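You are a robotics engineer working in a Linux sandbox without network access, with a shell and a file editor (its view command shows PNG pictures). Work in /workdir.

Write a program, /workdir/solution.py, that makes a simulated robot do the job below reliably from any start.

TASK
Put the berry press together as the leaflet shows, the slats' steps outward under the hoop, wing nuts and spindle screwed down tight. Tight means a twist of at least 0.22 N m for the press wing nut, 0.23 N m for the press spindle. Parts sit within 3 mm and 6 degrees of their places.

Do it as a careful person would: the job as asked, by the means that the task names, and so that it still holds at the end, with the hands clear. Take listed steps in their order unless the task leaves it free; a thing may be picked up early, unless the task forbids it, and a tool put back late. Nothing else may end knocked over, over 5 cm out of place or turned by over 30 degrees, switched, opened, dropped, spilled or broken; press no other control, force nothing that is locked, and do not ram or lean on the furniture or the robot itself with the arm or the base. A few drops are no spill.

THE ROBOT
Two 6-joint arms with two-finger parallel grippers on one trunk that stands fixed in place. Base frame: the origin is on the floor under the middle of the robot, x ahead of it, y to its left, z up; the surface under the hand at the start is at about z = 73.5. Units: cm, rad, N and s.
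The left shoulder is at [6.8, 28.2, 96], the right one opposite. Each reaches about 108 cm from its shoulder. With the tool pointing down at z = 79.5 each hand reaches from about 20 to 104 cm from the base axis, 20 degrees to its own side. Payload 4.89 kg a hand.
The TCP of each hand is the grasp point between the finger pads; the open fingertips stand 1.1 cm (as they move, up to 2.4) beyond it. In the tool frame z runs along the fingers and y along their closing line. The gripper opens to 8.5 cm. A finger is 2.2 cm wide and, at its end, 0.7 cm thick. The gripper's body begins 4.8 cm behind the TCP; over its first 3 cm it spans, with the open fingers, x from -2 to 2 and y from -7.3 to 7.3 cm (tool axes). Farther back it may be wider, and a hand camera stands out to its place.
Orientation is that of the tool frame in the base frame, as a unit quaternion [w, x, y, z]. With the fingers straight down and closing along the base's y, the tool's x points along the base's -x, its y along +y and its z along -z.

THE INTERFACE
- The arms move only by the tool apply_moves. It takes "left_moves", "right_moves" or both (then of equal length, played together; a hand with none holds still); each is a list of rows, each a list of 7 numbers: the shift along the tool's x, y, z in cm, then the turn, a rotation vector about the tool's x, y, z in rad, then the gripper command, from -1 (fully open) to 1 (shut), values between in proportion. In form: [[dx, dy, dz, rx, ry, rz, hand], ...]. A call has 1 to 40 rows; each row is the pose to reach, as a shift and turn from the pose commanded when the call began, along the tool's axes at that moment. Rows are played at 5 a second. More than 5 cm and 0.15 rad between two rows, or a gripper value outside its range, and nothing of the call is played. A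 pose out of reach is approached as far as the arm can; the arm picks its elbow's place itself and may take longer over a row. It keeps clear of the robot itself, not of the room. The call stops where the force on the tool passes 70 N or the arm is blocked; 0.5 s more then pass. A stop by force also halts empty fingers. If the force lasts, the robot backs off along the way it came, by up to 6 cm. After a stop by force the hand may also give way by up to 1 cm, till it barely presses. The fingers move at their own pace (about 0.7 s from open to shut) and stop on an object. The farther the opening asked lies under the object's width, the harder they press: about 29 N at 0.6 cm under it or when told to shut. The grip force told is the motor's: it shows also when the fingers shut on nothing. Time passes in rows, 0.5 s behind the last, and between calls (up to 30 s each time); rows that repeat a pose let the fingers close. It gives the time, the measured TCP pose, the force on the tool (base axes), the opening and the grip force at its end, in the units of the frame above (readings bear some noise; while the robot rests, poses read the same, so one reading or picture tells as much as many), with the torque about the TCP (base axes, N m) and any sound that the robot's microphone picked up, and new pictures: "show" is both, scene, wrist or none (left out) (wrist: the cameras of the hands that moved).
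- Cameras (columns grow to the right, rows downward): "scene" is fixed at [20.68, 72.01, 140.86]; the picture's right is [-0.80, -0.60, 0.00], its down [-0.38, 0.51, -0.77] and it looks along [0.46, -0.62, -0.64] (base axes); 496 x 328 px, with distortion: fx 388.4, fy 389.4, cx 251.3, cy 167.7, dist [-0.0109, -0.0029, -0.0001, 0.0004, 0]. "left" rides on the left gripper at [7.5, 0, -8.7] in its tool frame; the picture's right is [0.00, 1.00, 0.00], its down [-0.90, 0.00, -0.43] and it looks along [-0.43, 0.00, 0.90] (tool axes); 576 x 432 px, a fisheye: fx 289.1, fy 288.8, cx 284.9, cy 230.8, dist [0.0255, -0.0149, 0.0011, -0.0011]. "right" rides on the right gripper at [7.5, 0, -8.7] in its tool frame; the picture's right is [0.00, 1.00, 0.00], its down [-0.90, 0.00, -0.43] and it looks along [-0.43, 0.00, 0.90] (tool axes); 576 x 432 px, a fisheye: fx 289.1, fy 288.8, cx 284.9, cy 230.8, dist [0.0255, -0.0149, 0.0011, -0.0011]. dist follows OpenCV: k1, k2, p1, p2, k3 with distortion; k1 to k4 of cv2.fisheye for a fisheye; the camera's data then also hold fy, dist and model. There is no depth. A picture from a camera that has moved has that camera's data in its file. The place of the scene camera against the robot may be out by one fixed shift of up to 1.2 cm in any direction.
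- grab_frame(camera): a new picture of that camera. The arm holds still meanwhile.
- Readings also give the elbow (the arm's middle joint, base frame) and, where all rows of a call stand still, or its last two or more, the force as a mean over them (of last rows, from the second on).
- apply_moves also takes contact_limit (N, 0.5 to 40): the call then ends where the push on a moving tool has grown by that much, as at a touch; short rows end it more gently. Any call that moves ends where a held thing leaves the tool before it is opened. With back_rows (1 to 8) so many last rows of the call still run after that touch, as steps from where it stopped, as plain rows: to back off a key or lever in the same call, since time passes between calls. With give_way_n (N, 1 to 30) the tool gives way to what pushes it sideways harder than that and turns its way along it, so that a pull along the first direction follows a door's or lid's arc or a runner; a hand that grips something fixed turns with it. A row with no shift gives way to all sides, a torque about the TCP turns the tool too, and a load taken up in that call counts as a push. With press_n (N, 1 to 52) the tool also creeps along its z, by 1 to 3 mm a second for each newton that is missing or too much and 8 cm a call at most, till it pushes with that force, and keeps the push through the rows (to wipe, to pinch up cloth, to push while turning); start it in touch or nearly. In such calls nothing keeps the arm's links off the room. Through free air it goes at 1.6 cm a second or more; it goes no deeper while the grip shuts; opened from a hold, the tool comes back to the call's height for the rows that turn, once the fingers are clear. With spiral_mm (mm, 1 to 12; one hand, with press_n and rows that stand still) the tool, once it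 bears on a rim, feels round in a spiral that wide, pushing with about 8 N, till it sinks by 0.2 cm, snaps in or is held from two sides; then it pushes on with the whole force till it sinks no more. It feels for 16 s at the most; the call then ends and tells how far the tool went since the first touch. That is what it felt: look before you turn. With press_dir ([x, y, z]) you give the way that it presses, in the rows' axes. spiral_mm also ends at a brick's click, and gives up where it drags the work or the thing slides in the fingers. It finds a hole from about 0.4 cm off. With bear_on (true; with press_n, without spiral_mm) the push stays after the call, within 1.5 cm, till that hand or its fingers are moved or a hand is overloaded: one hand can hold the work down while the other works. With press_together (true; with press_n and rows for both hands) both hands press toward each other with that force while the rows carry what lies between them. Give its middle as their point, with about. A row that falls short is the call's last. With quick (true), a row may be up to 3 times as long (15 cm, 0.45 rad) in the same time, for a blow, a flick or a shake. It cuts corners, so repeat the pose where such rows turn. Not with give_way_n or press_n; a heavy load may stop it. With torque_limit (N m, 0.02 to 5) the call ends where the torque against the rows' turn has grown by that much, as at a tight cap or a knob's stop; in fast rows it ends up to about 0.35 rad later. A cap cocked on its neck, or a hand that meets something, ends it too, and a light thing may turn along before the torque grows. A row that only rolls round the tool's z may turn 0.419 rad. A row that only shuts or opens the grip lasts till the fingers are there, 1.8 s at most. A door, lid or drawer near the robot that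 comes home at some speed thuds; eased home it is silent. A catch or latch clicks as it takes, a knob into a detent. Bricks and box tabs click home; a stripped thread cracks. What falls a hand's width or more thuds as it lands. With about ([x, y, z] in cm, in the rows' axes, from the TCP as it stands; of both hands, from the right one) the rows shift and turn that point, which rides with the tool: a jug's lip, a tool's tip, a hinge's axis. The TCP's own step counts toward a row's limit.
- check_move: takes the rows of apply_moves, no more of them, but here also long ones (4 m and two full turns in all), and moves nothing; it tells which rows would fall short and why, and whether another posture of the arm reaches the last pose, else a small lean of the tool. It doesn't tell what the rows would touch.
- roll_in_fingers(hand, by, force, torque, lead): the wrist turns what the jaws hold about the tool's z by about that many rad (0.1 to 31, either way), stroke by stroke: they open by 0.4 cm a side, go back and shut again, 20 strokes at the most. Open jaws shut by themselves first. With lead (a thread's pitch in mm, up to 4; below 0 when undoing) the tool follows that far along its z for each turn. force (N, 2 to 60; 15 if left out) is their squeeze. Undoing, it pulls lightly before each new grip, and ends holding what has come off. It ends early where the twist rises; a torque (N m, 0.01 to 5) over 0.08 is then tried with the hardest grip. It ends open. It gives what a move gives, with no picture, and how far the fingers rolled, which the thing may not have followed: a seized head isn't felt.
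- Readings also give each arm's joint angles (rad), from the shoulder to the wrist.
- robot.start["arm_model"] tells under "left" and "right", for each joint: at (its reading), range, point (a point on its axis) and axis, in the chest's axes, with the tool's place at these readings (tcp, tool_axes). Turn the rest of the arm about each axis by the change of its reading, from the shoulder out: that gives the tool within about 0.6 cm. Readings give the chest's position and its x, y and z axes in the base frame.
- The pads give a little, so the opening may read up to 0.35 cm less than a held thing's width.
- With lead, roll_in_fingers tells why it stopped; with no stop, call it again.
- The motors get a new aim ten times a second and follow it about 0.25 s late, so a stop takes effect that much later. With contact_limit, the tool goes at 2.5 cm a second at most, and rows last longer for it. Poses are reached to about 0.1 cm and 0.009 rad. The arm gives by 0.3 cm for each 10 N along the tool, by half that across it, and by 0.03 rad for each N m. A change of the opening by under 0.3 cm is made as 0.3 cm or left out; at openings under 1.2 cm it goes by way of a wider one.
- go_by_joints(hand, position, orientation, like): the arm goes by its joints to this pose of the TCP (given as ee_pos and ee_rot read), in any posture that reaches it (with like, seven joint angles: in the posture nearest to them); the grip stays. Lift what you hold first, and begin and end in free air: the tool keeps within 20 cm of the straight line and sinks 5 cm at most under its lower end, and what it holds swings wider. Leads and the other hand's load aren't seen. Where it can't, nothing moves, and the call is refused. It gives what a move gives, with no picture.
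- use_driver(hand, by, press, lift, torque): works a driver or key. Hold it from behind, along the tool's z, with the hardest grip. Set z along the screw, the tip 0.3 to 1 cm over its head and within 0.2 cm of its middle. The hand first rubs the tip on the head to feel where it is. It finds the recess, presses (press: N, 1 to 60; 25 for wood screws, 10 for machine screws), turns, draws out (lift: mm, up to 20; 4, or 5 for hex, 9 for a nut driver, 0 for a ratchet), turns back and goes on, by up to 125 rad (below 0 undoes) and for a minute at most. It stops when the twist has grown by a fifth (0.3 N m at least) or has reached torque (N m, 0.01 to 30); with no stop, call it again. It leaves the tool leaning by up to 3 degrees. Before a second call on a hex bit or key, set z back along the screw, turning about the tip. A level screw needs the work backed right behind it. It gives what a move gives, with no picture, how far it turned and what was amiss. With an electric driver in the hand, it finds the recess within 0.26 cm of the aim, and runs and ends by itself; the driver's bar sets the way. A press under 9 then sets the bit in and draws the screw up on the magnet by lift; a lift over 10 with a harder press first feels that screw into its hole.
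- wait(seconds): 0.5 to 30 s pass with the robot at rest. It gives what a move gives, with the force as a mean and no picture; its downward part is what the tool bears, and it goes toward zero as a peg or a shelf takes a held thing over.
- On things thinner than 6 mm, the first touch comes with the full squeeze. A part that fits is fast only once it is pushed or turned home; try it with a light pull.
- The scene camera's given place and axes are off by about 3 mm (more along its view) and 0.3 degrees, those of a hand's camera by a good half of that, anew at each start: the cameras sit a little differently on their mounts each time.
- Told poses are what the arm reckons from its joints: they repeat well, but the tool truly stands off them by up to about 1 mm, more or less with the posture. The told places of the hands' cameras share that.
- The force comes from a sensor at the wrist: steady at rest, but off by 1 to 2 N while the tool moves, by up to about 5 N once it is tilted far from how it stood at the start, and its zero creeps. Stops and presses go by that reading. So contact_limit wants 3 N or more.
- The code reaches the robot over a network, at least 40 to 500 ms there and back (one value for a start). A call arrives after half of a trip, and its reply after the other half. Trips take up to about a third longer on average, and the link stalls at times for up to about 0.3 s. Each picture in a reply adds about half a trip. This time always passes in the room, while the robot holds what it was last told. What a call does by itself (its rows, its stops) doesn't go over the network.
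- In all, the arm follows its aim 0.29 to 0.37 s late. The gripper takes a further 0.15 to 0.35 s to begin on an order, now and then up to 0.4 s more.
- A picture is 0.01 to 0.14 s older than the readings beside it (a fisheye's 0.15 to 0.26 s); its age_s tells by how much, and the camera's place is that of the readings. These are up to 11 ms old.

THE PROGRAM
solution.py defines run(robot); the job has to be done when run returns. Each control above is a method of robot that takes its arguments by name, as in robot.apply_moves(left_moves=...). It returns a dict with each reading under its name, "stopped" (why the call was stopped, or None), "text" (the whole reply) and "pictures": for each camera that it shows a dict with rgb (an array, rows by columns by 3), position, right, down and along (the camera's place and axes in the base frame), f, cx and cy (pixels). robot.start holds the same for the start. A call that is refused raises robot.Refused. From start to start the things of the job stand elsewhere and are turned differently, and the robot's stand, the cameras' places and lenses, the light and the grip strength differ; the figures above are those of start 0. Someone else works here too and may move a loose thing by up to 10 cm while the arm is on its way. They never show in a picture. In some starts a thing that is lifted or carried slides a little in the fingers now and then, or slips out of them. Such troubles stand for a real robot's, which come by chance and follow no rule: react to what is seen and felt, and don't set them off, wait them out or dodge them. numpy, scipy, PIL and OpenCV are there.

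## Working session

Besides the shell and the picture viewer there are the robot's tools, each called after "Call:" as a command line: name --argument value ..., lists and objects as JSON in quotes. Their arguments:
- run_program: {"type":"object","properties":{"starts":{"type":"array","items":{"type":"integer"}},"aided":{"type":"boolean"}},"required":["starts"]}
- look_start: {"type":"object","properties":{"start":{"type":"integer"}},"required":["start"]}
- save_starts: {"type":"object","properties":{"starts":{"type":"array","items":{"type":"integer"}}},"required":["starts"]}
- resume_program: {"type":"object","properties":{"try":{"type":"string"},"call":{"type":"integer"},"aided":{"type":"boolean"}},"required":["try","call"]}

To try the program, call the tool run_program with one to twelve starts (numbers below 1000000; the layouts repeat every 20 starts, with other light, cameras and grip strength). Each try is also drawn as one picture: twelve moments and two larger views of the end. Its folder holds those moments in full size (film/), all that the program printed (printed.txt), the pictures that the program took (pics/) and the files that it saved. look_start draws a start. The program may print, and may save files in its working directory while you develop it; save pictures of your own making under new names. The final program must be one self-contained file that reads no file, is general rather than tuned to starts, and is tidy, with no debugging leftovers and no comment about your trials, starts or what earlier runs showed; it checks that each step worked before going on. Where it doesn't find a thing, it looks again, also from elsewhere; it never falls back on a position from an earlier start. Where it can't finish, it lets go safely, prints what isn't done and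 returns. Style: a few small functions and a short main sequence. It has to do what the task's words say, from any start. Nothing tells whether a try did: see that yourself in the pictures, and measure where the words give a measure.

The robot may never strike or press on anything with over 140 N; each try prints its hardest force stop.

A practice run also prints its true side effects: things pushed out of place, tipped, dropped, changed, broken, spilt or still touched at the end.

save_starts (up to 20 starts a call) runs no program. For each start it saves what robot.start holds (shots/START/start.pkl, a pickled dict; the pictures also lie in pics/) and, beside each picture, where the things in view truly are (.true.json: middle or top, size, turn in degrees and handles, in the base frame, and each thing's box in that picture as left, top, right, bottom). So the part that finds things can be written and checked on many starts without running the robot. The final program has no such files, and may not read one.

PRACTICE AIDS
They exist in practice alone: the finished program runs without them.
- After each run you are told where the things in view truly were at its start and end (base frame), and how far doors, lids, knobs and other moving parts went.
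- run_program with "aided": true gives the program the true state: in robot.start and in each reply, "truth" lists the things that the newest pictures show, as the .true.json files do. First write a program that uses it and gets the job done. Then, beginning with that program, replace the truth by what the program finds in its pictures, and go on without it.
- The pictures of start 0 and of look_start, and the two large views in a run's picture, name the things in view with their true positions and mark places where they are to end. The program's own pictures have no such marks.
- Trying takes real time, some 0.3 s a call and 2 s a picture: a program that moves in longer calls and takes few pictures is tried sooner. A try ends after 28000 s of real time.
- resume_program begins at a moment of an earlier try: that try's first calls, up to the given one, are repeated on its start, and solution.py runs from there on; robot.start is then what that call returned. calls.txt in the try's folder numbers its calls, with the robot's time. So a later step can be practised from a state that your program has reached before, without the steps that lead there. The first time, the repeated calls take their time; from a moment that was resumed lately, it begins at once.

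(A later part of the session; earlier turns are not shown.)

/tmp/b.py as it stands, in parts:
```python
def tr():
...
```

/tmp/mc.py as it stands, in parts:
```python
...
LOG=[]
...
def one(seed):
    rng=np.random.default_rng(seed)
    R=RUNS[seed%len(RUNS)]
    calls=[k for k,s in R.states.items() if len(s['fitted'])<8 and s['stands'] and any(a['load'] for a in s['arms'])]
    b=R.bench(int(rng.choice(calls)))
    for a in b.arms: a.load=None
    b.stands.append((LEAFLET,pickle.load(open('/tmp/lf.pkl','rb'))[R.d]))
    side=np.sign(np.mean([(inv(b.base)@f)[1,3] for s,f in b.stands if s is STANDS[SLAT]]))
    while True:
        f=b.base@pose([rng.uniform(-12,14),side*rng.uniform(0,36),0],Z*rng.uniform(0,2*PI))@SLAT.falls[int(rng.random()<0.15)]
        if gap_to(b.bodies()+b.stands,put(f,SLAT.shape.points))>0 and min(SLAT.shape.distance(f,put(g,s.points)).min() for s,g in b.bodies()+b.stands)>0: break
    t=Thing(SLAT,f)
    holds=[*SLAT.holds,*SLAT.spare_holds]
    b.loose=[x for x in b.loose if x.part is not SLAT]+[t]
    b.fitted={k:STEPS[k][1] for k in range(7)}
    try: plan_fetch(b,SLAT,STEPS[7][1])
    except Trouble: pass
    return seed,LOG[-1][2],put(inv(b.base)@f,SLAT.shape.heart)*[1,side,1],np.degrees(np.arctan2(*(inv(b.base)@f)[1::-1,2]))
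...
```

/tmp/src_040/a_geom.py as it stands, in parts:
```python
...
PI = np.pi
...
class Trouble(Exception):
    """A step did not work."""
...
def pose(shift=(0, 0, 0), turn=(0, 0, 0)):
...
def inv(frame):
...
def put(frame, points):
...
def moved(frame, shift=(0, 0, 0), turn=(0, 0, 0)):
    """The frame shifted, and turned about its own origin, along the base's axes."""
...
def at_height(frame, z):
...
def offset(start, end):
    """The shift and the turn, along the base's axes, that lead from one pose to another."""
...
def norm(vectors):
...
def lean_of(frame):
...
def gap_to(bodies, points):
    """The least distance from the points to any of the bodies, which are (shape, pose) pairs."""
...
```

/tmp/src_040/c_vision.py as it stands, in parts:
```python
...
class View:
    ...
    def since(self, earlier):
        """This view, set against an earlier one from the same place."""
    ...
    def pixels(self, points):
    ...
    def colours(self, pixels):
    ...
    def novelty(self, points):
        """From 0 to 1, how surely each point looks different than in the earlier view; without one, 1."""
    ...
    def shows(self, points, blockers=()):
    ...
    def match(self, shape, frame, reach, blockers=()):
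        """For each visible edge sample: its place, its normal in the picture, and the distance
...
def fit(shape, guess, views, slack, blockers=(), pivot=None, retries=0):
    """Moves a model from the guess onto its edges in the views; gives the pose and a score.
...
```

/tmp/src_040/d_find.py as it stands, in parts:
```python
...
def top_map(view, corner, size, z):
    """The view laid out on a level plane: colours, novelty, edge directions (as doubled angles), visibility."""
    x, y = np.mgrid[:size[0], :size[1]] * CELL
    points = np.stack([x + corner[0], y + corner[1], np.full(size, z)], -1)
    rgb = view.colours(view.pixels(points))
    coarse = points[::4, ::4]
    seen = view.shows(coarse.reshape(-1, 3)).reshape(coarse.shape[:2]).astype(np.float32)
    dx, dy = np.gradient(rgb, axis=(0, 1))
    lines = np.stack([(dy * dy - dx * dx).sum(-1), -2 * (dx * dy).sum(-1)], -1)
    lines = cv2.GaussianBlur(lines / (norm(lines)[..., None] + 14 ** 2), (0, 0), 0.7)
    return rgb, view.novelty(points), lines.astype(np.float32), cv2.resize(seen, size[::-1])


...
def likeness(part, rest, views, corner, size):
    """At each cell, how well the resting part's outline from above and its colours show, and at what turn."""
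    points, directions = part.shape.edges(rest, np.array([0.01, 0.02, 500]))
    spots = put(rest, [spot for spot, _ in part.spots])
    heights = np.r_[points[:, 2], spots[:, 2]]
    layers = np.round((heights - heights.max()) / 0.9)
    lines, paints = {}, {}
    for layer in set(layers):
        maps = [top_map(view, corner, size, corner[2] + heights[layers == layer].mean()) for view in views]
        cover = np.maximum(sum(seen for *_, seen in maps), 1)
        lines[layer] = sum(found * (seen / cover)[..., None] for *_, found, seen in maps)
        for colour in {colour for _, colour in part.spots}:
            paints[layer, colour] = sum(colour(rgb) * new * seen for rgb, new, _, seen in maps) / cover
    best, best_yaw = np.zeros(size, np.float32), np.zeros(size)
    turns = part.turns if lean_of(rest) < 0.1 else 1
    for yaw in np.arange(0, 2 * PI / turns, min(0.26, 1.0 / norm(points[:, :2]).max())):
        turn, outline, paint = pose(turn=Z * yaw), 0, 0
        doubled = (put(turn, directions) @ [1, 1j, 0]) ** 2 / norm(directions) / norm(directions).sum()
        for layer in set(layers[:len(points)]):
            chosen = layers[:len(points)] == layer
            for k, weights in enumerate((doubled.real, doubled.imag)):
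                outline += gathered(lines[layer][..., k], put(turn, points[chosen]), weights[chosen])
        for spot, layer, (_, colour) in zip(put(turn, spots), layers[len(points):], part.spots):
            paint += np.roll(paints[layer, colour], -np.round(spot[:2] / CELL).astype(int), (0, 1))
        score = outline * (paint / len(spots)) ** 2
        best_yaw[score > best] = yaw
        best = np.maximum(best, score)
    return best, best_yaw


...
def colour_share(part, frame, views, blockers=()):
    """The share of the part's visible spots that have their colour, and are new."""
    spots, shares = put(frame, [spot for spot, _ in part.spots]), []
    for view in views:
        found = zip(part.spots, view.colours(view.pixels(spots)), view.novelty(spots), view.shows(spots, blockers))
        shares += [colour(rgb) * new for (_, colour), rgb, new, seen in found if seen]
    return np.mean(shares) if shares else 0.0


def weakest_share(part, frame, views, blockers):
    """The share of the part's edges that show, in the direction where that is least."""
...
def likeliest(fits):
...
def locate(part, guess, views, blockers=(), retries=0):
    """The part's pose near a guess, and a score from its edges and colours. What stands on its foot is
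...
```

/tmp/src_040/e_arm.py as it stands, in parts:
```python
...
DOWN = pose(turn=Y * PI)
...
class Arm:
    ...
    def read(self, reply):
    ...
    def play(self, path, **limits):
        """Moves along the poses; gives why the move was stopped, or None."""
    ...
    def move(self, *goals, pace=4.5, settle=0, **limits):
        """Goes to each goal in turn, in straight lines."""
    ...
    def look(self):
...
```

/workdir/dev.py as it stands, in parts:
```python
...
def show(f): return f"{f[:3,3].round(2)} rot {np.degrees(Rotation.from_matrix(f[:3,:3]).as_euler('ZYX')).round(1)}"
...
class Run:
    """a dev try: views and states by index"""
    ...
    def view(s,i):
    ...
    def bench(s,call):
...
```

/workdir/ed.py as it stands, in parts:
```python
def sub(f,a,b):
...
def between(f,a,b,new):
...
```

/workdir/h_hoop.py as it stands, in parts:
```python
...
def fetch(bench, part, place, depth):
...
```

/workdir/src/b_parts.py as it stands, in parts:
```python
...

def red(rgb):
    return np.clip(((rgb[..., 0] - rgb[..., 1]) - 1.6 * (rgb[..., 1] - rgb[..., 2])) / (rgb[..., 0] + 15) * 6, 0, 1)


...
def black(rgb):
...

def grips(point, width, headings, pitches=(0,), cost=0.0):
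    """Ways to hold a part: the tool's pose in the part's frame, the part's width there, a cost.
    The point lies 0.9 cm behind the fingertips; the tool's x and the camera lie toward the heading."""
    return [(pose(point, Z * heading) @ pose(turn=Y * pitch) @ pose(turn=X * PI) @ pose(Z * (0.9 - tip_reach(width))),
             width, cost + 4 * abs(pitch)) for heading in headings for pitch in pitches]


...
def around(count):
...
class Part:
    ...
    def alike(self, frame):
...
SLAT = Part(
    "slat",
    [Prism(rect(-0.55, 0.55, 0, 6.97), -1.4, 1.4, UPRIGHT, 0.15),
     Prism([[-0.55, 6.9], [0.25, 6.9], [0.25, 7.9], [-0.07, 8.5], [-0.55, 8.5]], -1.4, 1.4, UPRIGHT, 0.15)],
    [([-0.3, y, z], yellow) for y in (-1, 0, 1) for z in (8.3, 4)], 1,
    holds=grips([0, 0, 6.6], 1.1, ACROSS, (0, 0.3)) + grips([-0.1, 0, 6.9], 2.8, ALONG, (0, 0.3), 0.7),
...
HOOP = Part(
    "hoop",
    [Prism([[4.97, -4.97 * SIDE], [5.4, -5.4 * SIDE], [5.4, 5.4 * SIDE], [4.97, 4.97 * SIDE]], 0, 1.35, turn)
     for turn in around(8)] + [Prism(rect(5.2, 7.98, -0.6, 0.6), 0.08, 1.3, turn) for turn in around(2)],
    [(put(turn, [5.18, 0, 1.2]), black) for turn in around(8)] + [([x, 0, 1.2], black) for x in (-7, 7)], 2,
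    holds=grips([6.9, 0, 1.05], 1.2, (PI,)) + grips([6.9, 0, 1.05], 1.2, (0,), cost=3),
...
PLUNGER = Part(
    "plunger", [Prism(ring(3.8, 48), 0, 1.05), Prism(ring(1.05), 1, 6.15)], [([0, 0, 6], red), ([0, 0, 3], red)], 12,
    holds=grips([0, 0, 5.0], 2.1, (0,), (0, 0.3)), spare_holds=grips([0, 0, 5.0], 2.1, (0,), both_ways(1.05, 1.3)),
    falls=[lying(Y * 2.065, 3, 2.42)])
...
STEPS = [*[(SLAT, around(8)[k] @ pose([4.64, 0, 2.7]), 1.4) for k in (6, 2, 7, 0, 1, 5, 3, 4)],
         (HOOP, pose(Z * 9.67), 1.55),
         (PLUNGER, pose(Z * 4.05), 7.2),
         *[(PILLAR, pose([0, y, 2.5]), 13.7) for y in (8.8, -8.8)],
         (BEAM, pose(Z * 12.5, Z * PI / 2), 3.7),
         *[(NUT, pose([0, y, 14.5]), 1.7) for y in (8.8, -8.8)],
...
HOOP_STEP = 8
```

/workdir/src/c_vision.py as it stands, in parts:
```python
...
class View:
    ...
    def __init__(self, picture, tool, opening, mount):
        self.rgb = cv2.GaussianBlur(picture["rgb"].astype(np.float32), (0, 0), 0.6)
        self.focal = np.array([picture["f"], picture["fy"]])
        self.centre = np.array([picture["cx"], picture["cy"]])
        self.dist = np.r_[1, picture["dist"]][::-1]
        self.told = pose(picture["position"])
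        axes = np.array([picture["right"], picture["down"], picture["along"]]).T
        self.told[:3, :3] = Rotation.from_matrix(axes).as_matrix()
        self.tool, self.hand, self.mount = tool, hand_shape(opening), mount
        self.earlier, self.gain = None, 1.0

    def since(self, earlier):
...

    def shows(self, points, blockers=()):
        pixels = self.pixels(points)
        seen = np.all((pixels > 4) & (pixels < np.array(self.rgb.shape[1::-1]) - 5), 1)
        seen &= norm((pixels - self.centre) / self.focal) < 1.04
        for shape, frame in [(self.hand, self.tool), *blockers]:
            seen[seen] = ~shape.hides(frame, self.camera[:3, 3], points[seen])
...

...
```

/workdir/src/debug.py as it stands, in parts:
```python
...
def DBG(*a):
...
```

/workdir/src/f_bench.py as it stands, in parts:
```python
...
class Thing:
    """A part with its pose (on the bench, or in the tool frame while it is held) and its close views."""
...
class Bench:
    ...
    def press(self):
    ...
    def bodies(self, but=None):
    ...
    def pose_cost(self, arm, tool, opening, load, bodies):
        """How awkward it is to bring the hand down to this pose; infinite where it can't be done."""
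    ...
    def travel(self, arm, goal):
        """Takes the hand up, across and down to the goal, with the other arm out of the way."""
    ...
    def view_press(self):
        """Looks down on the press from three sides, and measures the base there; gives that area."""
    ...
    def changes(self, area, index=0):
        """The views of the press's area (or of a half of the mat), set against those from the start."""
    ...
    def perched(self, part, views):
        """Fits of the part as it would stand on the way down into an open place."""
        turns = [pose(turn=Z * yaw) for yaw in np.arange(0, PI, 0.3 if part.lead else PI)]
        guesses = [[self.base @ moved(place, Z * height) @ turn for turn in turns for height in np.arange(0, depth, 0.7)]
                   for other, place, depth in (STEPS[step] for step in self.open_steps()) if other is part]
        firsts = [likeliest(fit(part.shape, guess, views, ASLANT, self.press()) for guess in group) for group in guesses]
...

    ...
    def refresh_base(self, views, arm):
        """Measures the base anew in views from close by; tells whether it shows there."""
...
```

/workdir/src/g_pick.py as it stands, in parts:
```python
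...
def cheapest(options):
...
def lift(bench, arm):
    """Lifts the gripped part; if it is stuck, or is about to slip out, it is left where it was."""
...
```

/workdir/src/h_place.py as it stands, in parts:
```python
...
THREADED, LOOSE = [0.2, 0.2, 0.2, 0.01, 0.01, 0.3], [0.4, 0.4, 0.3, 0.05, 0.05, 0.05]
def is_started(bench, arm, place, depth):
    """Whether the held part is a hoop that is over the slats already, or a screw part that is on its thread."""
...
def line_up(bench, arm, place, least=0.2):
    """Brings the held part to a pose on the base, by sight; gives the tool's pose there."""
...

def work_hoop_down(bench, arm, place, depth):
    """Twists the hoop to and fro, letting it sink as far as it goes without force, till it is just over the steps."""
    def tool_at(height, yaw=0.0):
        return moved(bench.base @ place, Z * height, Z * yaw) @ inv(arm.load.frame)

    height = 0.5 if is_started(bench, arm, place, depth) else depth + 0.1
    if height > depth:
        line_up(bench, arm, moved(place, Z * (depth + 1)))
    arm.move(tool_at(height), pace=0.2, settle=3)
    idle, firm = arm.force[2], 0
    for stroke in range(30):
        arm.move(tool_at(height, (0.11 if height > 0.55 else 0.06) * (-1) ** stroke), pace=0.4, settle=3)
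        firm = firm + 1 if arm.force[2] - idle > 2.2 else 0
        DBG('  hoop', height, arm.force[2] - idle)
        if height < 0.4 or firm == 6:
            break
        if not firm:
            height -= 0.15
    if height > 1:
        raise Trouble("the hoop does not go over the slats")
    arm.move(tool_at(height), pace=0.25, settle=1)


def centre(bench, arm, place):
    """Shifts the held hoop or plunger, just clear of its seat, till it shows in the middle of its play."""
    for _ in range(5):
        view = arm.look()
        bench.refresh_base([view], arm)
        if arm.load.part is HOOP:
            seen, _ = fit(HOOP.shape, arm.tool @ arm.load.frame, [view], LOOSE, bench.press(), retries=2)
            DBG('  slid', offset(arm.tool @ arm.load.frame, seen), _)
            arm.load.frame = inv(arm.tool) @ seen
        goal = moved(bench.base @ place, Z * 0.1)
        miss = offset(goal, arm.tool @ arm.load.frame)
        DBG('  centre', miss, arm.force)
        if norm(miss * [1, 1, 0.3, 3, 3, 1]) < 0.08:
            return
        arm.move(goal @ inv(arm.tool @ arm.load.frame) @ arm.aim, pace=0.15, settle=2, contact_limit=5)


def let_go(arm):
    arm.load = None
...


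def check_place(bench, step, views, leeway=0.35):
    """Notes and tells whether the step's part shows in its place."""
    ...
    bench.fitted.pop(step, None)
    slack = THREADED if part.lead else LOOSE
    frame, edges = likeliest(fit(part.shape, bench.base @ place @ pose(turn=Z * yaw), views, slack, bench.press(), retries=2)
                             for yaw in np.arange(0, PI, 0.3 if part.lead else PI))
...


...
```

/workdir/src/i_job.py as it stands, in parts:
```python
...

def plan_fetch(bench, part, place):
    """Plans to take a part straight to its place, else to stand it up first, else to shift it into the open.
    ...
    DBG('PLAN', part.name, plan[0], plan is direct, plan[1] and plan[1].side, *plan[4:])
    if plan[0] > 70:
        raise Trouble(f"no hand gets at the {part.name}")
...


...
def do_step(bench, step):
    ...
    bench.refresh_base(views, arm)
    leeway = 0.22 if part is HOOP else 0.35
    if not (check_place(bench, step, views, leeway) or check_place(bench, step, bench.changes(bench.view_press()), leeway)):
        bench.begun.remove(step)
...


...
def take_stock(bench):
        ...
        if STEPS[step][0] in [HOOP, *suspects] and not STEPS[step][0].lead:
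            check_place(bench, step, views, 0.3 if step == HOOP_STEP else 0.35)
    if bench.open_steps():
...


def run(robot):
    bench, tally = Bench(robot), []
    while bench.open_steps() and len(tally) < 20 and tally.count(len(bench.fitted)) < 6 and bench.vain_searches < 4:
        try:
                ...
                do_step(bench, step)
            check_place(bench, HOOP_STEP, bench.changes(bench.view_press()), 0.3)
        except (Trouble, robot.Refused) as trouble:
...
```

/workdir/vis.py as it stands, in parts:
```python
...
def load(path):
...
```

```bash
cd /workdir && d=$(ls -d runs/* | tail -1); echo $d; grep -v TEXT $d/log.txt | cut -d' ' -f3- | cut -c1-150
```

```text
runs/042_start3
GO 0 0 1.00 [0.09 0.04 0.95] [0.4 -0.2 -2.2] [-0.05 -0.1 -0.03] 0 0 0y2 0 0 1y-2 0 0 H[0.1 0.1] 85.5 t2
GO 0 0 2.20 [0.16 0.06 2.26] [0.6 0.2 -2.6] [-0.02 -0.04 0.] 0 0 0y2 0 0 0y-2 0 0 H[0.1 0.1] 86.8 t2
GO 0 0 1.40 [0.14 0.03 1.54] [1. -1.4 0.6] [-0.08 0.04 0.09] 0 0 0y2 0 0 0y-2 0 0 H[0.1 0.] 86.1 t1
GO 0 0 1.00 [0.16 0. 1.05] [0.3 -0.6 -1.4] [-0.16 -0.06 0.08] 0 0 0y2 0 1 0y-2 0 0 H[0.1 0.] 85.6 t2
GO 0 0 0.80 [0.11 0.01 0.83] [0.4 -1.9 -0.7] [-0.25 -0.04 0.14] 0 0 0y2 0 0 1y-2 0 0 H[0.1 0.] 85.4 t2
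GO 0 0 0.60 [0.14 0.04 0.62] [0.3 -0.8 -1.1] [-0.18 -0.07 0.09] 0 0 0y2 0 0 1 0 0 H[0.1 0.] 85.2 t2
GO -0.20 0 0.60 [-0.03 0.05 0.62] [1.4 -0.5 -1.9] [-0.2 -0.13 0.03] 0 0 1y2 0 0 0 0 0 H[-0.1 0.1] 85.1 t2
GO -0.40 0 0.60 [-0.24 0.11 0.64] [3.4 0.7 0.3] [-0.05 -0.04 0.06] 1 0 0 0 0 0 1 1 H[-0.2 0.1] 85.2 t2
GO 0 0 0.60 [0.08 0.1 0.6] [-1.6 -0.7 -1.9] [-0.1 0.02 0.04] 0 0 0 0 0 0 1 0 H[0.1 0.1] 85.1 t2
GO 0.20 0 0.60 [0.35 0.09 0.62] [0.4 0.4 -1.2] [-0.06 -0.07 -0.01] 0 0 0 1 2 2 0 0 H[0.3 0.1] 85.2 t2
GO 0.40 0 0.60 [0.5 0.08 0.65] [-0.4 0.3 -1.1] [-0.06 0.03 0.02] 0 0 0 2 4 3 0 0 H[0.5 0.1] 85.1 t2
GO 0 0 0.60 [0.17 0.1 0.68] [0.6 -0.1 -1.] [0. 0.01 0.] 0 0 0 0 1 1 1 0 H[0.1 0.1] 85.2 t2
GO 0 0.30 0.60 [0.07 0.41 0.67] [0.7 0.2 -0.4] [0. 0.05 -0.02] 0 0 0 0 0 2 3 1 H[0.1 0.4] 85.2 t2
GO 0 -0.30 0.60 [0.12 -0.11 0.66] [-0.2 1.3 -0.5] [0. 0.03 -0.04] 0 0 0 1 1 0 0 0 H[0.1 -0.1] 85.1 t2
GO 0 0 0.60 [0.08 0.07 0.69] [0.4 0. -0.6] [-0.06 0.03 0.04] 0 0 0 0 0 1 1 0 H[0.1 0.1] 85.2 t2
GO 0 0 0.50 [0.08 0.06 0.64] [1. -0.4 0.9] [-0.06 0.16 0.08] 0 0 0 0 0 1 0 0 H[0.1 0.1] 85.1 t2
GO 0 0 0.40 [0.1 0.06 0.55] [0.8 -0.5 0.5] [-0.08 0.04 0.08] 0 0 0 0 0 1 0 0 H[0.1 0.1] 85.0 t2
GO 0 0 0.30 [0.12 0.07 0.51] [1.3 -1.9 1.8] [-0.09 0.15 0.12] 0 0 0 0 1 1 0 0 H[0.1 0.1] 85.0 t2
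GO 0 0 0.20 [0.13 -0.02 0.42] [1.6 -1.9 2.6] [-0.05 0.15 0.11] 0 0 1 1 1 1 0 0 H[0.1 0.] 84.9 t2
GO 0 0 0.10 [0.15 -0.06 0.36] [1.6 -2.6 3.4] [-0.12 0.18 0.15] 0 0 1 1 1 1 0 0 H[0.1 0.] 84.8 t2
GO 0 0 0 [0.12 0.01 0.17] [0.9 -2. 2.2] [-0.18 0.23 0.17] 0 0 2 1 1 0 0 0 H[0.1 0.] 84.7 t1
GO 0 0 -0.10 [0.13 -0. 0.1] [1.8 -1.8 3.9] [-0.11 0.21 0.12] 0 0 2 1 1 0 0 0 H[0.1 0.] 84.7 t1
GO 0 0 -0.20 [0.16 -0. 0.09] [1.7 -2.6 4.5] [-0.12 0.22 0.17] 0 0 2 1 1 1 0 0 H[0.1 0.] 84.7 t1
GO 0 0 -0.30 [0.11 -0.02 0.03] [2.9 -3.4 5.6] [-0.18 0.16 0.17] 0 0 2 1 0 0 0 0 H[0.1 0.] 84.7 t1
GO 0 0 -0.20 [0.13 -0.01 0.04] [1.9 -2.8 3.1] [-0.19 0.11 0.19] 0 0 2 1 0 0 0 0 H[0.1 0.] 84.7 t1
GO 0 0 -0.10 [0.13 -0. 0.04] [1.9 -2.6 3.2] [-0.21 0.12 0.19] 0 0 2 1 0 0 0 0 H[0.1 0.] 84.7 t1
GO 0 0 0 [0.1 0.06 0.05] [0.5 -0.1 0.] [-0.16 0.1 0.09] 0 0 0 0 0 1 0 0 H[0.1 0.1] 84.7 t1
GO 0 0 0.10 [0.1 0.05 0.07] [-0.1 0.3 -1.5] [-0.17 0.04 0.07] 0 0 0 0 0 0 0 0 H[0.1 0.1] 84.7 t1
END real 253.49 cpu 0.86
```

```bash
cd /workdir; ls runs/041_start20/ keep | head -30 | tr '\n' ' '; for s in 12 21 22 26; do echo == $s; grep "v[0-9]* hoop \|centre\|TRUE \[(\|placed [89]\|TROUBLE" runs/041_start$s/log.txt | grep -B5 -A1 "placed 9" | grep -v "placed 8\|TROUBLE" | cut -d' ' -f3- | cut -c1-110 | head -9; done; grep "hoop" runs/041_start20/log.txt | cut -c1-150
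```

```text
keep: 039_start10.pkl 039_start15.pkl 039_start19.pkl 039_start5.pkl 040_start10.pkl 040_start11.pkl 040_start12.pkl 040_start15.pkl 040_start16.pkl 040_start17.pkl 040_start20.pkl 040_start22.pkl 040_start23.pkl 040_start26.pkl 040_start3.pkl 040_start7.pkl 041_start10.pkl 041_start12.pkl 041_start20.pkl 041_start21.pkl 041_start22.pkl 041_start26.pkl 041_start3.pkl 041_start7.pkl  runs/041_start20/: calls.txt calls_log.txt dbg.pkl == 12
centre [-0.02 -0.05 -0.03]d[-0.2 -0.3 -0.] [0.3 -0.9 -1.3]
TRUE [('hoop', [-0.19, 0.1, 2.2], 1)]
centre [-0.12 -0.05 -0.09]d[0.1 0.1 -0.1] [0.4 -0.6 1.7]
centre [-0. -0.02 -0.01]d[-0.3 -0.3 -0.1] [0.8 -0.5 -0.1]
placed 9 plunger [-0.03 0.02 -0.06] 0.07 0.52 1.00
TRUE [('hoop', [-0.19, 0.1, 2.2], 1), ('nger', [-0.09, -0.1, -1.0], 0)]
== 21
TRUE [('hoop', [0.11, 0.1, 2.1], 1)]
centre [-0.01 -0.13 -0.13]d[0.2 0. 0.5] [-0.4 0.5 0.8]
centre [-0.11 0.06 -0.]d[0.2 0. 0.] [0. 0.4 -0.6]
centre [0.04 -0.02 -0.02]d[-0.2 -0.2 -0.1] [0. 0.5 -0.3]
placed 9 plunger [-0.02 -0.03 -0.04] 0.31 0.69 1.00
TRUE [('hoop', [0.11, 0.2, 2.1], 1), ('nger', [-0.09, -0.1, -1.0], 0)]
== 22
hoop 0.35 2.00
centre [0.04 -0. 0.08]d[0.2 0. 0.1] [-1.3 1. 1.]
TRUE [('hoop', [0.01, 0.12, 2.1], 0)]
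centre [0.04 0. -0.12]d[0. -0. -0.2] [-3.8 -1.8 8.4]
placed 9 plunger [0.05 -0.02 -0.09] 0.13 0.67 1.00
TRUE [('hoop', [0.01, 0.12, 2.1], 0), ('nger', [0.01, -0.08, -1.0], 0)]
== 26
centre [0.03 -0.03 0.02]d[-0.2 0.1 0.2] [0.7 3.3 2.7]
TRUE [('hoop', [0.01, 0.22, 2.2], 1)]
centre [0.1 0.02 -0.12]d[0.1 -0. -0.1] [-0.9 1.3 4.5]
centre [-0.03 -0.04 -0.14]d[0.1 -0. 0.] [1. 0.1 2.4]
placed 9 plunger [-0.11 0.01 -0.04] 0.28 0.75 1.00
TRUE [('hoop', [0.01, 0.22, 2.2], 1), ('nger', [-0.19, 0.02, -1.0], 0)]
c40 v18 survey hoop [0.63]
c195 v66 PLAN hoop 0.47 True left [6.9 -0. 2.6]r[180. 0. 180.] 1.20
c199 v68 sight hoop left [56.74 39.18 74.83]r[-12.4 2.5 -2.6] [0.02 0.01 0.03]d[0.2 -0.7 0.1] 0.38
c199 v68 TROUBLE the hoop is not where it was
c219 v77 survey hoop [0.58]
c219 v77 strays hoop [0.58, 0.0]
c219 v77 at hoop [-10.86 32.7 0.55]r[167.6 -3.1 2.8] 0.48
c219 v77 PLAN hoop 0.47 True left [6.9 -0. 2.6]r[180. 0. 180.] 1.20
c224 v79 sight hoop left [56.73 39.18 74.84]r[-12.6 3.2 -2.8] [0.02 -0.02 0.09]d[-0. 0.1 0.] 0.38
c224 v79 TROUBLE the hoop is not where it was
c243 v88 survey hoop [0.6]
c243 v88 strays hoop [0.6, 0.0]
c243 v88 TROUBLE no hoop was found
```

```bash
cd /workdir && cat > /tmp/t.py <<'E'
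exec(open('dev.py').read())
from PIL import Image
import re
for d in sorted(glob.glob('runs/040_*')):
    L=[l for l in open(d+'/log.txt') if 'sight hoop' in l]
    if not L: continue
    R=Run(d); c,v=map(int,re.match(r'c(\d+) v(\d+)',L[0]).groups()); b=R.bench(c)
    f=[t for t in b.loose if t.part is HOOP][0].frame
    out=[]
    for i in (14,v-1,v):
        V=R.view(i); sp=put(f,[s for s,_ in HOOP.spots]); seen=V.shows(sp)
        col=V.colours(V.pixels(sp))[seen].max(-1)
        ins=V.colours(V.pixels(put(f,[[2.5,1,0],[-2.5,1,0],[0,3,0],[0,-3,0],[1,1,0]]))).max(-1)
        out.append(f"hoop {np.percentile(col,[20,50,80]).round()} mat {np.median(ins):.0f} pic {np.median(V.rgb.max(-1)):.0f}")
    print(d[-7:],' | '.join(out),L[0].split()[-1])
R=Run('runs/041_start20'); L=[l for l in open(R.d+'/log.txt') if 'sight hoop' in l]; v=int(L[0].split()[1][1:])
Image.fromarray(np.hstack([R.view(i).raw['rgb'] for i in (v-1,v)]).astype(np.uint8)).save('/tmp/a.png')
E
python3 - < /tmp/t.py
```

```text
start10 hoop [29. 35. 43.] mat 147 pic 175 | hoop [41. 55. 64.] mat 148 pic 154 | hoop [20. 26. 66.] mat 129 pic 121 0.49
start11 hoop [19. 25. 32.] mat 108 pic 134 | hoop [29. 34. 42.] mat 98 pic 118 | hoop [15. 21. 42.] mat 82 pic 85 0.57
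start12 hoop [13. 14. 17.] mat 111 pic 144 | hoop [27. 33. 49.] mat 132 pic 139 | hoop [23. 34. 36.] mat 78 pic 113 0.55
start15 hoop [16. 22. 27.] mat 74 pic 110 | hoop [33. 36. 42.] mat 88 pic 105 | hoop [31. 42. 44.] mat 88 pic 104 0.62
start17 hoop [19. 32. 36.] mat 94 pic 139 | hoop [40. 45. 48.] mat 97 pic 150 | hoop [36. 39. 53.] mat 76 pic 127 0.47
start20 hoop [34. 38. 47.] mat 165 pic 197 | hoop [54. 73. 92.] mat 191 pic 209 | hoop [34. 47. 86.] mat 161 pic 171 0.37
start22 hoop [27. 34. 41.] mat 133 pic 161 | hoop [45. 53. 64.] mat 160 pic 158 | hoop [35. 44. 61.] mat 155 pic 150 0.49
start23 hoop [18. 19. 22.] mat 135 pic 169 | hoop [31. 44. 56.] mat 160 pic 166 | hoop [21. 33. 69.] mat 145 pic 148 0.54
start26 hoop [24. 26. 35.] mat 112 pic 114 | hoop [41. 45. 48.] mat 128 pic 112 | hoop [37. 53. 57.] mat 127 pic 113 0.58
_start3 hoop [18. 20. 25.] mat 116 pic 154 | hoop [29. 40. 47.] mat 136 pic 145 | hoop [16. 24. 53.] mat 115 pic 114 0.50
_start7 hoop [18. 25. 36.] mat 114 pic 132 | hoop [33. 44. 56.] mat 121 pic 132 | hoop [16. 35. 45.] mat 88 pic 88 0.56
```

View /tmp/a.png

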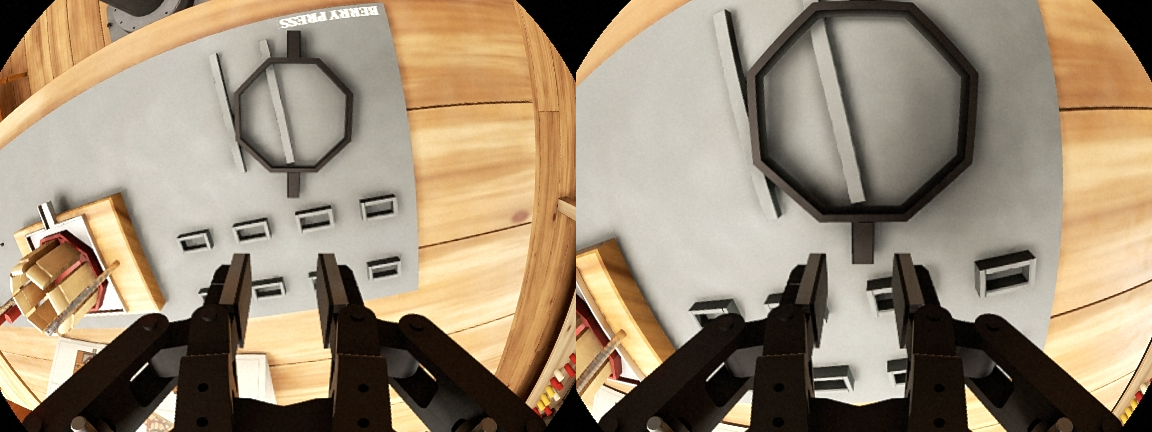

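```bash
cd /workdir && cp -r src /tmp/src_042 && cat > /tmp/e.py <<'E'
exec(open('/workdir/ed.py').read())
import re
between('b_parts.py','def red(rgb)','def grips(','RED, YELLOW, BLACK = range(3)\n\n\n')
p='/workdir/src/b_parts.py'; s=open(p).read()
s=re.sub(r', (red|yellow|black)\)',lambda m:', '+m.group(1).upper()+')',s); open(p,'w').write(s)
sub('c_vision.py','''        self.earlier, self.gain = None, 1.0
''','''        self.earlier, self.gain, self.glare = None, 1.0, max(1, np.median(self.rgb.max(-1)) / 135)
''')
sub('c_vision.py','''    def shows(self, points''','''    def paints(self, points):
        """From 0 to 1, how surely each point is new and red, new and yellow, and new and black."""
        red, green, blue = rgb = np.moveaxis(self.colours(self.pixels(points)), -1, 0)
        return self.novelty(points) * np.clip([6 * (red - green - 1.6 * (green - blue)) / (red + 15),
                                               6 * (green - blue) / (green + 15) + np.maximum(red - 200, 0) / 40,
                                               (95 - rgb.max(0) / self.glare) / 45], 0, 1)

    def shows(self, points''')
sub('d_find.py','colours, novelty, edge directions','paints, edge directions')
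sub('d_find.py','return rgb, view.novelty(points), lines','return view.paints(points), lines')
sub('d_find.py','''        lines[layer] = sum(found * (seen / cover)[..., None] for *_, found, seen in maps)
        for colour in {colour for _, colour in part.spots}:
            paints[layer, colour] = sum(colour(rgb) * new * seen for rgb, new, _, seen in maps) / cover
''','''        lines[layer] = sum(found * (seen / cover)[..., None] for _, found, seen in maps)
        paints[layer] = sum(found * seen / cover for found, _, seen in maps)
''')
sub('d_find.py','paints[layer, colour], -np','paints[layer][colour], -np')
sub('d_find.py','''        found = zip(part.spots, view.colours(view.pixels(spots)), view.novelty(spots), view.shows(spots, blockers))
        shares += [colour(rgb) * new for (_, colour), rgb, new, seen in found if seen]
''','''        found = zip(part.spots, view.paints(spots).T, view.shows(spots, blockers))
        shares += [paint[colour] for (_, colour), paint, seen in found if seen]
''')
between('h_place.py','def work_hoop_down','def let_go','''def work_hoop_down(bench, arm, place, depth):
    """Twists the hoop to and fro, letting it sink as far as it goes without force, and pushes it onto the steps."""
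    def tool_at(height, yaw=0.0):
        return moved(bench.base @ place, Z * height, Z * yaw) @ inv(arm.load.frame)

    height = 0.5 if is_started(bench, arm, place, depth) else depth + 0.1
    if height > depth:
        line_up(bench, arm, moved(place, Z * (depth + 1)))
    arm.move(tool_at(height), pace=0.2, settle=3)
    idle, firm = arm.force[2], 0
    for stroke in range(36):
        arm.move(tool_at(height, (0.11 if height > 0 else 0.06) * (-1) ** stroke), pace=0.4, settle=3)
        firm = firm + 1 if arm.force[2] - idle > 2.2 else 0
        DBG('  hoop', height, arm.force[2] - idle)
        if height < -0.35 or firm >= (3 if height < 0.1 else 6):
            break
        if not firm:
            height -= 0.15 if height > 0.2 else 0.07
    if height > 1:
        raise Trouble("the hoop does not go over the slats")
    arm.move(tool_at(height + 0.08), pace=0.25, settle=1)


def centre(bench, arm, place):
    """Shifts the held hoop or plunger on its seat till it shows in the middle of its play."""
    for _ in range(5):
        view = arm.look()
        bench.refresh_base([view], arm)
        if arm.load.part is HOOP:
            seen, _ = fit(HOOP.shape, arm.tool @ arm.load.frame, [view], LOOSE, bench.press(), retries=2)
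            DBG('  slid', offset(arm.tool @ arm.load.frame, seen), _)
            arm.load.frame = inv(arm.tool) @ seen
        miss = offset(bench.base @ place, arm.tool @ arm.load.frame)
        DBG('  centre', miss, arm.force)
        if norm(miss[:2]) < 0.07:
            return
        arm.move(moved(at_height(arm.aim, arm.tool[2, 3]), miss[:3] * [-0.8, -0.8, 0]), pace=0.15, settle=2, contact_limit=5)


''')
E
python3 /tmp/e.py
cat /tmp/probe.py > /tmp/b.py; cat >> /tmp/b.py <<'E'
def main(bench):
    arm=[a for a in bench.arms if a.load][0]
    place=inv(bench.base)@min(HOOP.alike(bench.base@STEPS[8][1]),key=lambda f:norm(offset(f,arm.tool@arm.load.frame)))
    for k in range(4):
        if k: arm=fetch(bench,HOOP,STEPS[8][1],1.55)
        place=inv(bench.base)@min(HOOP.alike(bench.base@STEPS[8][1]),key=lambda f:norm(offset(f,arm.tool@arm.load.frame)))
        if k<3: lift(bench,arm)
        work_hoop_down(bench,arm,place,1.55); arm.look(); DBG('DOWN',tr())
        centre(bench,arm,place); DBG('CENTRED',tr())
        let_go(arm); views=[arm.look()]; check_place(bench,8,views); DBG('FREE',tr())
        bench.fitted.pop(8,None); bench.loose.append(Thing(HOOP,bench.base@place))
E
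python3 resume.py 041_start3 327 /tmp/b.py
```

```text
1480 lines
```

Call:
resume_program --try "041_start3" --call 327 --aided true

```text
start 3: the program ran to its end; ended at 1079 s after 145 calls; force stops 0; side effects: none; picture: runs/043_start3/film.png
truly, at the start (base frame, cm): berry press base middle [71.4, 6.5, 82.5], turned -90.0 degrees; basket slat middle [72.5, 46.0, 78.6], turned 180.0 degrees; basket slat middle [72.5, 39.2, 78.6], turned 180.0 degrees; basket slat middle [72.5, 32.4, 78.6], turned 180.0 degrees; basket slat middle [72.5, 25.6, 78.6], turned 180.0 degrees; basket slat middle [80.0, 46.0, 78.6], turned 180.0 degrees; basket slat middle [80.0, 39.2, 78.6], turned 180.0 degrees; basket slat middle [80.0, 32.4, 78.6], turned 180.0 degrees; basket slat middle [80.0, 25.6, 78.6], turned 180.0 degrees; basket hoop middle [61.0, 40.1, 75.7], turned 97.0 degrees; pressing plunger middle [78.0, -16.0, 77.5], turned -90.0 degrees; press pillar middle [79.5, -25.5, 79.4], turned -90.0 degrees; press pillar middle [79.5, -32.5, 79.4], turned -90.0 degrees; press beam middle [56.4, -31.2, 76.3], turned 80.0 degrees; press wing nut middle [62.1, -10.9, 75.4], turned -139.0 degrees; press wing nut middle [63.8, -20.1, 75.4], turned -143.0 degrees
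truly, at the end (base frame, cm): berry press base middle [71.4, 6.5, 82.5], turned -90.0 degrees; basket slat middle [72.5, 11.1, 81.3], turned 88.0 degrees; basket slat middle [77.1, 6.5, 81.2], turned 0.0 degrees; basket slat middle [69.2, 3.2, 81.2], turned -136.0 degrees; basket slat middle [67.8, 6.5, 81.2], turned -178.0 degrees; basket slat middle [72.5, 1.8, 81.2], turned -89.0 degrees; basket slat middle [75.7, 3.2, 81.2], turned -46.0 degrees; basket slat middle [75.7, 9.8, 81.2], turned 46.0 degrees; basket slat middle [69.2, 9.7, 81.3], turned 136.0 degrees; basket hoop middle [72.5, 6.4, 84.7], turned 91.0 degrees; pressing plunger middle [78.0, -16.0, 77.5], turned -90.0 degrees; press pillar middle [79.5, -25.5, 79.4], turned -90.0 degrees; press pillar middle [79.5, -32.5, 79.4], turned -90.0 degrees; press beam middle [56.4, -31.3, 76.3], turned 80.0 degrees; press wing nut middle [62.1, -10.9, 75.4], turned -139.0 degrees; press wing nut middle [63.8, -20.1, 75.4], turned -143.0 degrees
```

```bash
cd /workdir && cat > hp.sh <<'E'
grep "v[0-9]* hoop \|slid\|centre\|TRUE \[(\|placed [89]\|TROUBLE\|DOWN\|CENTRED\|FREE\|CRASH" runs/$1/log.txt | awk '/v[0-9]+ hoop [-0-9]/{if($4<0.7)printf "%.1f:%.0f ",$4,$5; next} {$1="";$2="";print}' | cut -c1-200
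E
chmod +x hp.sh; d=$(ls runs | tail -1); ./hp.sh $d
```

```text
0.6:1 0.5:3 0.5:-0 0.3:1 0.1:1 0.1:1 0.0:2 -0.1:1 -0.1:1 -0.2:2 -0.3:1 -0.3:2 -0.4:4   DOWN 0 0 1 1 0 0y2 0 0 H[0.1 -0.1] 84.7 t1
  slid [-0.01 0. 0.23]d[-0. 0.8 0.1] 0.54
  centre [0.08 -0.09 -0.01]d[-0.1 0.8 0.2] [1.9 -1.6 2.6]
  slid [0.01 -0.01 -0.02]d[0.1 0.1 0.] 0.53
  centre [0.05 -0.05 -0.]d[-0.3 0.6 0.3] [3. -1.9 0.6]
  slid [0.01 -0.01 -0.03]d[-0.1 0.1 0.] 0.53
  centre [0.02 -0. 0.02]d[-0.4 0.6 0.3] [2.8 -2.4 0.6]
  CENTRED 0 0 0 0 0 0y2 0 0 H[0. 0.] 84.7 t1
  placed 8 hoop [-0.02 -0.16 -0.1] 0.79 0.54 0.93
  FREE 0 1 2 1 0 0y2 0 0 H[0. -0.2] 84.6 t1
0.6:3 0.6:2 0.5:2 0.3:3 0.3:-0 0.1:2 0.1:1 0.0:1 -0.1:1 -0.1:2 -0.2:2 -0.3:3 -0.3:4 -0.3:5   DOWN 0 0 1 0 0 0 0 0 H[0. 0.] 84.6 t0
  slid [0.02 0.01 0.11]d[0. 0.5 -0.2] 0.54
  centre [0. -0.02 -0.07]d[0. 0.5 -0.3] [-1.3 0.5 -0.2]
  CENTRED 0 0 1 0 0 0 0 0 H[0. 0.] 84.6 t0
  placed 8 hoop [-0.01 -0.06 -0.07] 1.22 0.56 0.96
  FREE 0 0 1 0 0 0 0 0 H[0. -0.1] 84.6 t0
0.6:3 0.6:1 0.5:1 0.3:-1 0.1:2 0.1:1 0.0:1 -0.1:2 -0.1:1 -0.2:3 -0.2:1 -0.3:4 -0.3:3 -0.3:4   DOWN 0 0 1 0 0 0 0 0 H[0. 0.] 84.7 t1
  slid [-0.01 -0. 0.09]d[-0. 1. -0.1] 0.53
  centre [-0. -0.01 -0.03]d[-0.1 1.1 -0.] [-1.1 2. 0.1]
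  CENTRED 0 0 1 0 0 0 0 0 H[0. 0.] 84.7 t1
  placed 8 hoop [-0.07 -0.13 -0.09] 0.72 0.53 0.94
  FREE 0 1 2 0 0 0 0 0 H[-0.1 -0.1] 84.6 t0
0.5:1 0.3:2 0.2:3 0.2:2 0.2:2 0.1:2 0.1:4 0.1:2 0.1:3 0.1:2 0.1:2   DOWN 0 0 1y-3 0 0y2 0 0 0 H[-0.1 0.] 84.8 t1
  slid [-0.02 -0.02 0.01]d[-0.3 -0.2 0.3] 0.55
  centre [-0.01 -0.02 0.1]d[-0.1 -0.3 0.6] [0.2 2.5 -1.7]
  CENTRED 0 0 1y-3 0 0y2 0 0 0 H[-0.1 0.] 84.8 t1
  placed 8 hoop [0.04 -0.1 -0.05] 0.25 0.54 0.94
  FREE 0 0 1y-2 1 0y2 0 0 0 H[0. -0.1] 84.7 t1
```

```bash
cd /workdir && cat > /tmp/t.py <<'E'
exec(open('dev.py').read())
import re
for d in sorted(glob.glob('runs/04[01]_*')):
    L=open(d+'/log.txt').read().splitlines()
    S=[l for l in L if 'strays hoop' in l]
    if not S or 'start20' in d or 'start15' in d: continue
    R=Run(d)
    for l in S[:2]:
        c,v=map(int,re.match(r'c(\d+) v(\d+)',l).groups()); b=R.bench(c)
        vs=[R.view(v-8+k).since(R.view(10+k)) for k in range(3)]
        f,s=likeliest(b.perched(HOOP,vs))
        sp=put(f,[p for p,_ in HOOP.spots])
        print(d[5:],l.split('hoop')[1],'now',round(s,2),'colour',round(colour_share(HOOP,f,vs,b.press()),2),'nov',np.mean([w.novelty(sp).mean() for w in vs]).round(2),'weakest',round(weakest_share(HOOP,f,vs,b.press()),2),show(inv(b.base)@f))
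R=Run('runs/041_start20'); b=R.bench(199); t=[t for t in b.loose if t.part is HOOP][0]
print(locate(HOOP,t.frame,[R.view(67),R.view(68)],b.bodies(t),3)[1])
E
python3 - < /tmp/t.py
```

```text
040_start10  [0.45] now 0.56 colour 0.89 nov 1.0 weakest 0.63 [-0.3  -0.22  9.6 ] rot [ 1.3 -1.6  0.9]
040_start10  [0.4] now 0.53 colour 0.82 nov 0.97 weakest 0.64 [ 0.22 -0.53  9.31] rot [-0.3  2.3  8. ]
040_start12  [0.57] now 0.61 colour 0.93 nov 1.0 weakest 0.65 [-0.34  0.08  9.63] rot [-0.4 -0.5 -0.5]
040_start22  [0.38] now 0.48 colour 0.77 nov 0.98 weakest 0.6 [-0.27  0.21  9.63] rot [ 0.3 -1.3 -1.6]
040_start22  [0.43] now 0.51 colour 0.84 nov 0.98 weakest 0.6 [-0.25  0.21  9.65] rot [ 0.4 -1.3 -1.9]
040_start7  [0.56] now 0.57 colour 0.93 nov 1.0 weakest 0.58 [0.43 0.07 9.65] rot [-0.1  4.3 -0.2]
041_start10  [0.47] now 0.61 colour 0.9 nov 1.0 weakest 0.67 [0.35 0.06 9.57] rot [-0.4  2.8 -0.4]
041_start10  [0.21] now 0.25 colour 0.53 nov 0.93 weakest 0.43 [0.5  0.05 9.03] rot [-1.2 -6.5 -3.2]
041_start12  [0.59, 0.14] now 0.62 colour 0.93 nov 1.0 weakest 0.66 [-0.76 -0.2   9.51] rot [-2.8 -5.5  2.8]
041_start22  [0.47] now 0.59 colour 0.92 nov 1.0 weakest 0.62 [0.27 0.36 9.6 ] rot [ 0.1  2.1 -2.3]
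041_start22  [0.47] now 0.57 colour 0.91 nov 1.0 weakest 0.59 [-0.   0.4  9.6] rot [-0.8 -0.1 -3.1]
041_start26  [0.61] now 0.61 colour 0.93 nov 1.0 weakest 0.64 [-0.01  0.32  9.68] rot [-0.8 -0.1 -2.8]
041_start3  [0.43] now 0.51 colour 0.85 nov 1.0 weakest 0.59 [ 0.33 -0.6   9.58] rot [-0.4  3.7  3.2]
041_start3  [0.52] now 0.54 colour 0.88 nov 1.0 weakest 0.58 [-0.03 -0.34  9.58] rot [ 1.2 -0.   1.1]
041_start7  [0.57] now 0.57 colour 0.93 nov 1.0 weakest 0.59 [ 0.04 -0.9   9.37] rot [2.9 1.4 7.7]
0.5380225117548553
```

```bash
cd /workdir && cat > /tmp/e.py <<'E'
exec(open('/workdir/ed.py').read())
sub('f_bench.py','''        turns = [pose(turn=Z * yaw) for yaw in np.arange(0, PI, 0.3 if part.lead else PI)]
        guesses = [[self.base @ moved(place, Z * height) @ turn for turn in turns for height in np.arange(0, depth, 0.7)]
''','''        slips = [pose(turn=Z * yaw) for yaw in np.arange(0, PI, 0.3 if part.lead else PI)]
        slips += [pose(put(turn, X * 0.7), put(turn, Y * 0.1)) for turn in around(8) if part is HOOP]
        guesses = [[self.base @ moved(place, Z * height) @ slip for slip in slips for height in np.arange(0, depth, 0.7)]
''')
sub('h_place.py','def check_place(bench, step, views, leeway=0.35):','def check_place(bench, step, views):')
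sub('h_place.py','''    slack = THREADED if part.lead else LOOSE
''','''    slack, leeway = THREADED if part.lead else LOOSE, 0.23 if part in (HOOP, PLUNGER) else 0.35
''')
sub('i_job.py','''    leeway = 0.22 if part is HOOP else 0.35
    if not (check_place(bench, step, views, leeway) or check_place(bench, step, bench.changes(bench.view_press()), leeway)):''','''    if not (check_place(bench, step, views) or check_place(bench, step, bench.changes(bench.view_press()))):''')
sub('i_job.py','views, 0.3 if step == HOOP_STEP else 0.35)','views)')
sub('i_job.py','bench.changes(bench.view_press()), 0.3)','bench.changes(bench.view_press()))')
sub('i_job.py','tally.count(len(bench.fitted)) < 6','tally.count(len(bench.fitted)) < 8')
sub('i_job.py','''def plan_fetch(''','''def plan_shove(bench, thing):
    """The easiest way to push a lying thing along or across its length into the open, with the shut fingers:
    (cost, arm, the tool's first pose, its shift)."""
    shape, bodies, options = thing.part.shape, bench.bodies(thing), []
    points, heart = put(thing.frame, shape.points), put(thing.frame, shape.heart)
    lengthwise = pose([*heart[:2], points[:, 2].min()], Z * np.arctan2(thing.frame[1, 2], thing.frame[0, 2]))
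    for course in (lengthwise @ turn for turn in around(4)):
        way = course[:3, 0]
        gaps = [gap_to(bodies + bench.stands, points + way * distance) for distance in (1.5, 3, 4.5, 6)]
        behind = course @ pose([((points - heart) @ way).min() - 1.9, 0, -0.4])
        for lean in (0, 0.4, -0.4) if min(gaps) > -0.3 else ():
            for tool in (behind @ pose(turn=X * lean) @ pose(Z * (3.2 + abs(lean))) @ turn @ DOWN for turn in around(4)):
                options += [(max(bench.pose_cost(arm, moved(tool, way * distance), 0, None, bodies) for distance in (0, 3, 6))
                             - min(gaps[-1], 2) - 0.1 * way @ (heart - bench.base[:3, 3]), arm, tool, way * 6)
                            for arm in bench.arms]
    return cheapest(options)


def shove(bench, things):
    """Pushes one of the lying things into the open; tells whether there was a way to."""
    cost, *plan = cheapest(plan_shove(bench, thing) for thing in things if lean_of(thing.frame) > 1)
    DBG('SHOVE', cost, *plan[1:])
    if cost < 12:
        arm, tool, shift = plan
        arm.width = 0
        bench.travel(arm, moved(tool, Z * 4))
        arm.move(tool, moved(tool, shift), pace=0.4, contact_limit=5)
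        arm.move(moved(arm.aim, Z * 4 - 0.05 * shift), pace=1)
    return cost < 12


def plan_fetch(''')
sub('i_job.py','''    if plan[0] > 70:''','''    if plan[0] > 40 and shove(bench, things):
        raise Trouble(f"the {part.name} had to be pushed into the open")
    if plan[0] > 70:''')
E
python3 /tmp/e.py
python3 - <<'E'
s=open('/tmp/mc.py').read()
i=s.index("    try: plan_fetch"); 
s=s[:i]+'''    out=[]
    def shove(b,things):
        c,*p=plan_shove(b,things[0]); out.append(f"shove {c:.1f} {p[2].round(0) if len(p)>2 else None}")
        if c<12: things[0].frame=moved(things[0].frame,p[2]*0.9)
        return c<12
    globals()['shove']=shove
    for k in range(4):
        try: plan_fetch(b,SLAT,STEPS[7][1]); out.append(f"ok {LOG[-1][2]:.0f}"); break
        except Trouble as e:
            out.append(f"({LOG[-1][2]:.0f})")
            if 'no hand' in str(e): break
    return seed,put(inv(b.base)@f,SLAT.shape.heart).round(1),out
with mp.Pool(2) as p:
    for r in p.map(one,[11,119,1,49,23,112,37,48,55,14]): print(*r)
'''
open('/tmp/mc2.py','w').write(s)
E
time python3 /tmp/mc2.py; sed -i "s/runs\/04\[01\]_\*/runs\/041_start10/" /tmp/t.py; python3 - < /tmp/t.py
```

```text
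11 [ 4.2 13.3  0.6] ['shove -0.6 [6. 0. 0.]', '(143)', 'ok 32']
119 [9.9 4.8 0.6] ['shove 74.6 [1. 6. 0.]', '(114)']
1 [12.7  5.2  0.5] ['shove inf None', '(90)']
49 [-4.5 13.6  0.5] ['shove -0.8 [-6.  0.  0.]', '(80)', 'ok 15']
23 [10.2  7.3  0.5] ['shove 123.8 [1. 6. 0.]', '(72)']
112 [ 9.9 28.8  1.4] ['shove -2.0 [-1.  6.  0.]', '(55)', 'shove 23.4 [ 1. -6.  0.]', 'ok 54']
37 [ 4.4 14.4  0.5] ['shove -0.8 [-6.  0.  0.]', '(53)', 'ok 23']
48 [ 3.5 18.5  0.6] ['shove inf None', 'ok 51']
55 [10.6  7.9  0.5] ['shove 0.2 [1. 6. 0.]', '(45)', 'ok 19']
14 [ 7.1 14.4  0.5] ['shove -0.3 [-6. -0.  0.]', '(44)', 'shove -1.1 [6. 0. 0.]', '(64)', 'shove -0.3 [-6. -0.  0.]', '(44)', 'shove -1.1 [6. 0. 0.]', '(64)']
041_start10  [0.47] now 0.61 colour 0.9 nov 1.0 weakest 0.67 [0.35 0.06 9.57] rot [-0.4  2.8 -0.4]
041_start10  [0.21] now 0.56 colour 0.82 nov 1.0 weakest 0.67 [ 0.72 -0.3   9.4 ] rot [0.4 5.6 2. ]
0.5380225117548553
real	1m6.871s
user	1m37.185s
sys	0m0.320s
```

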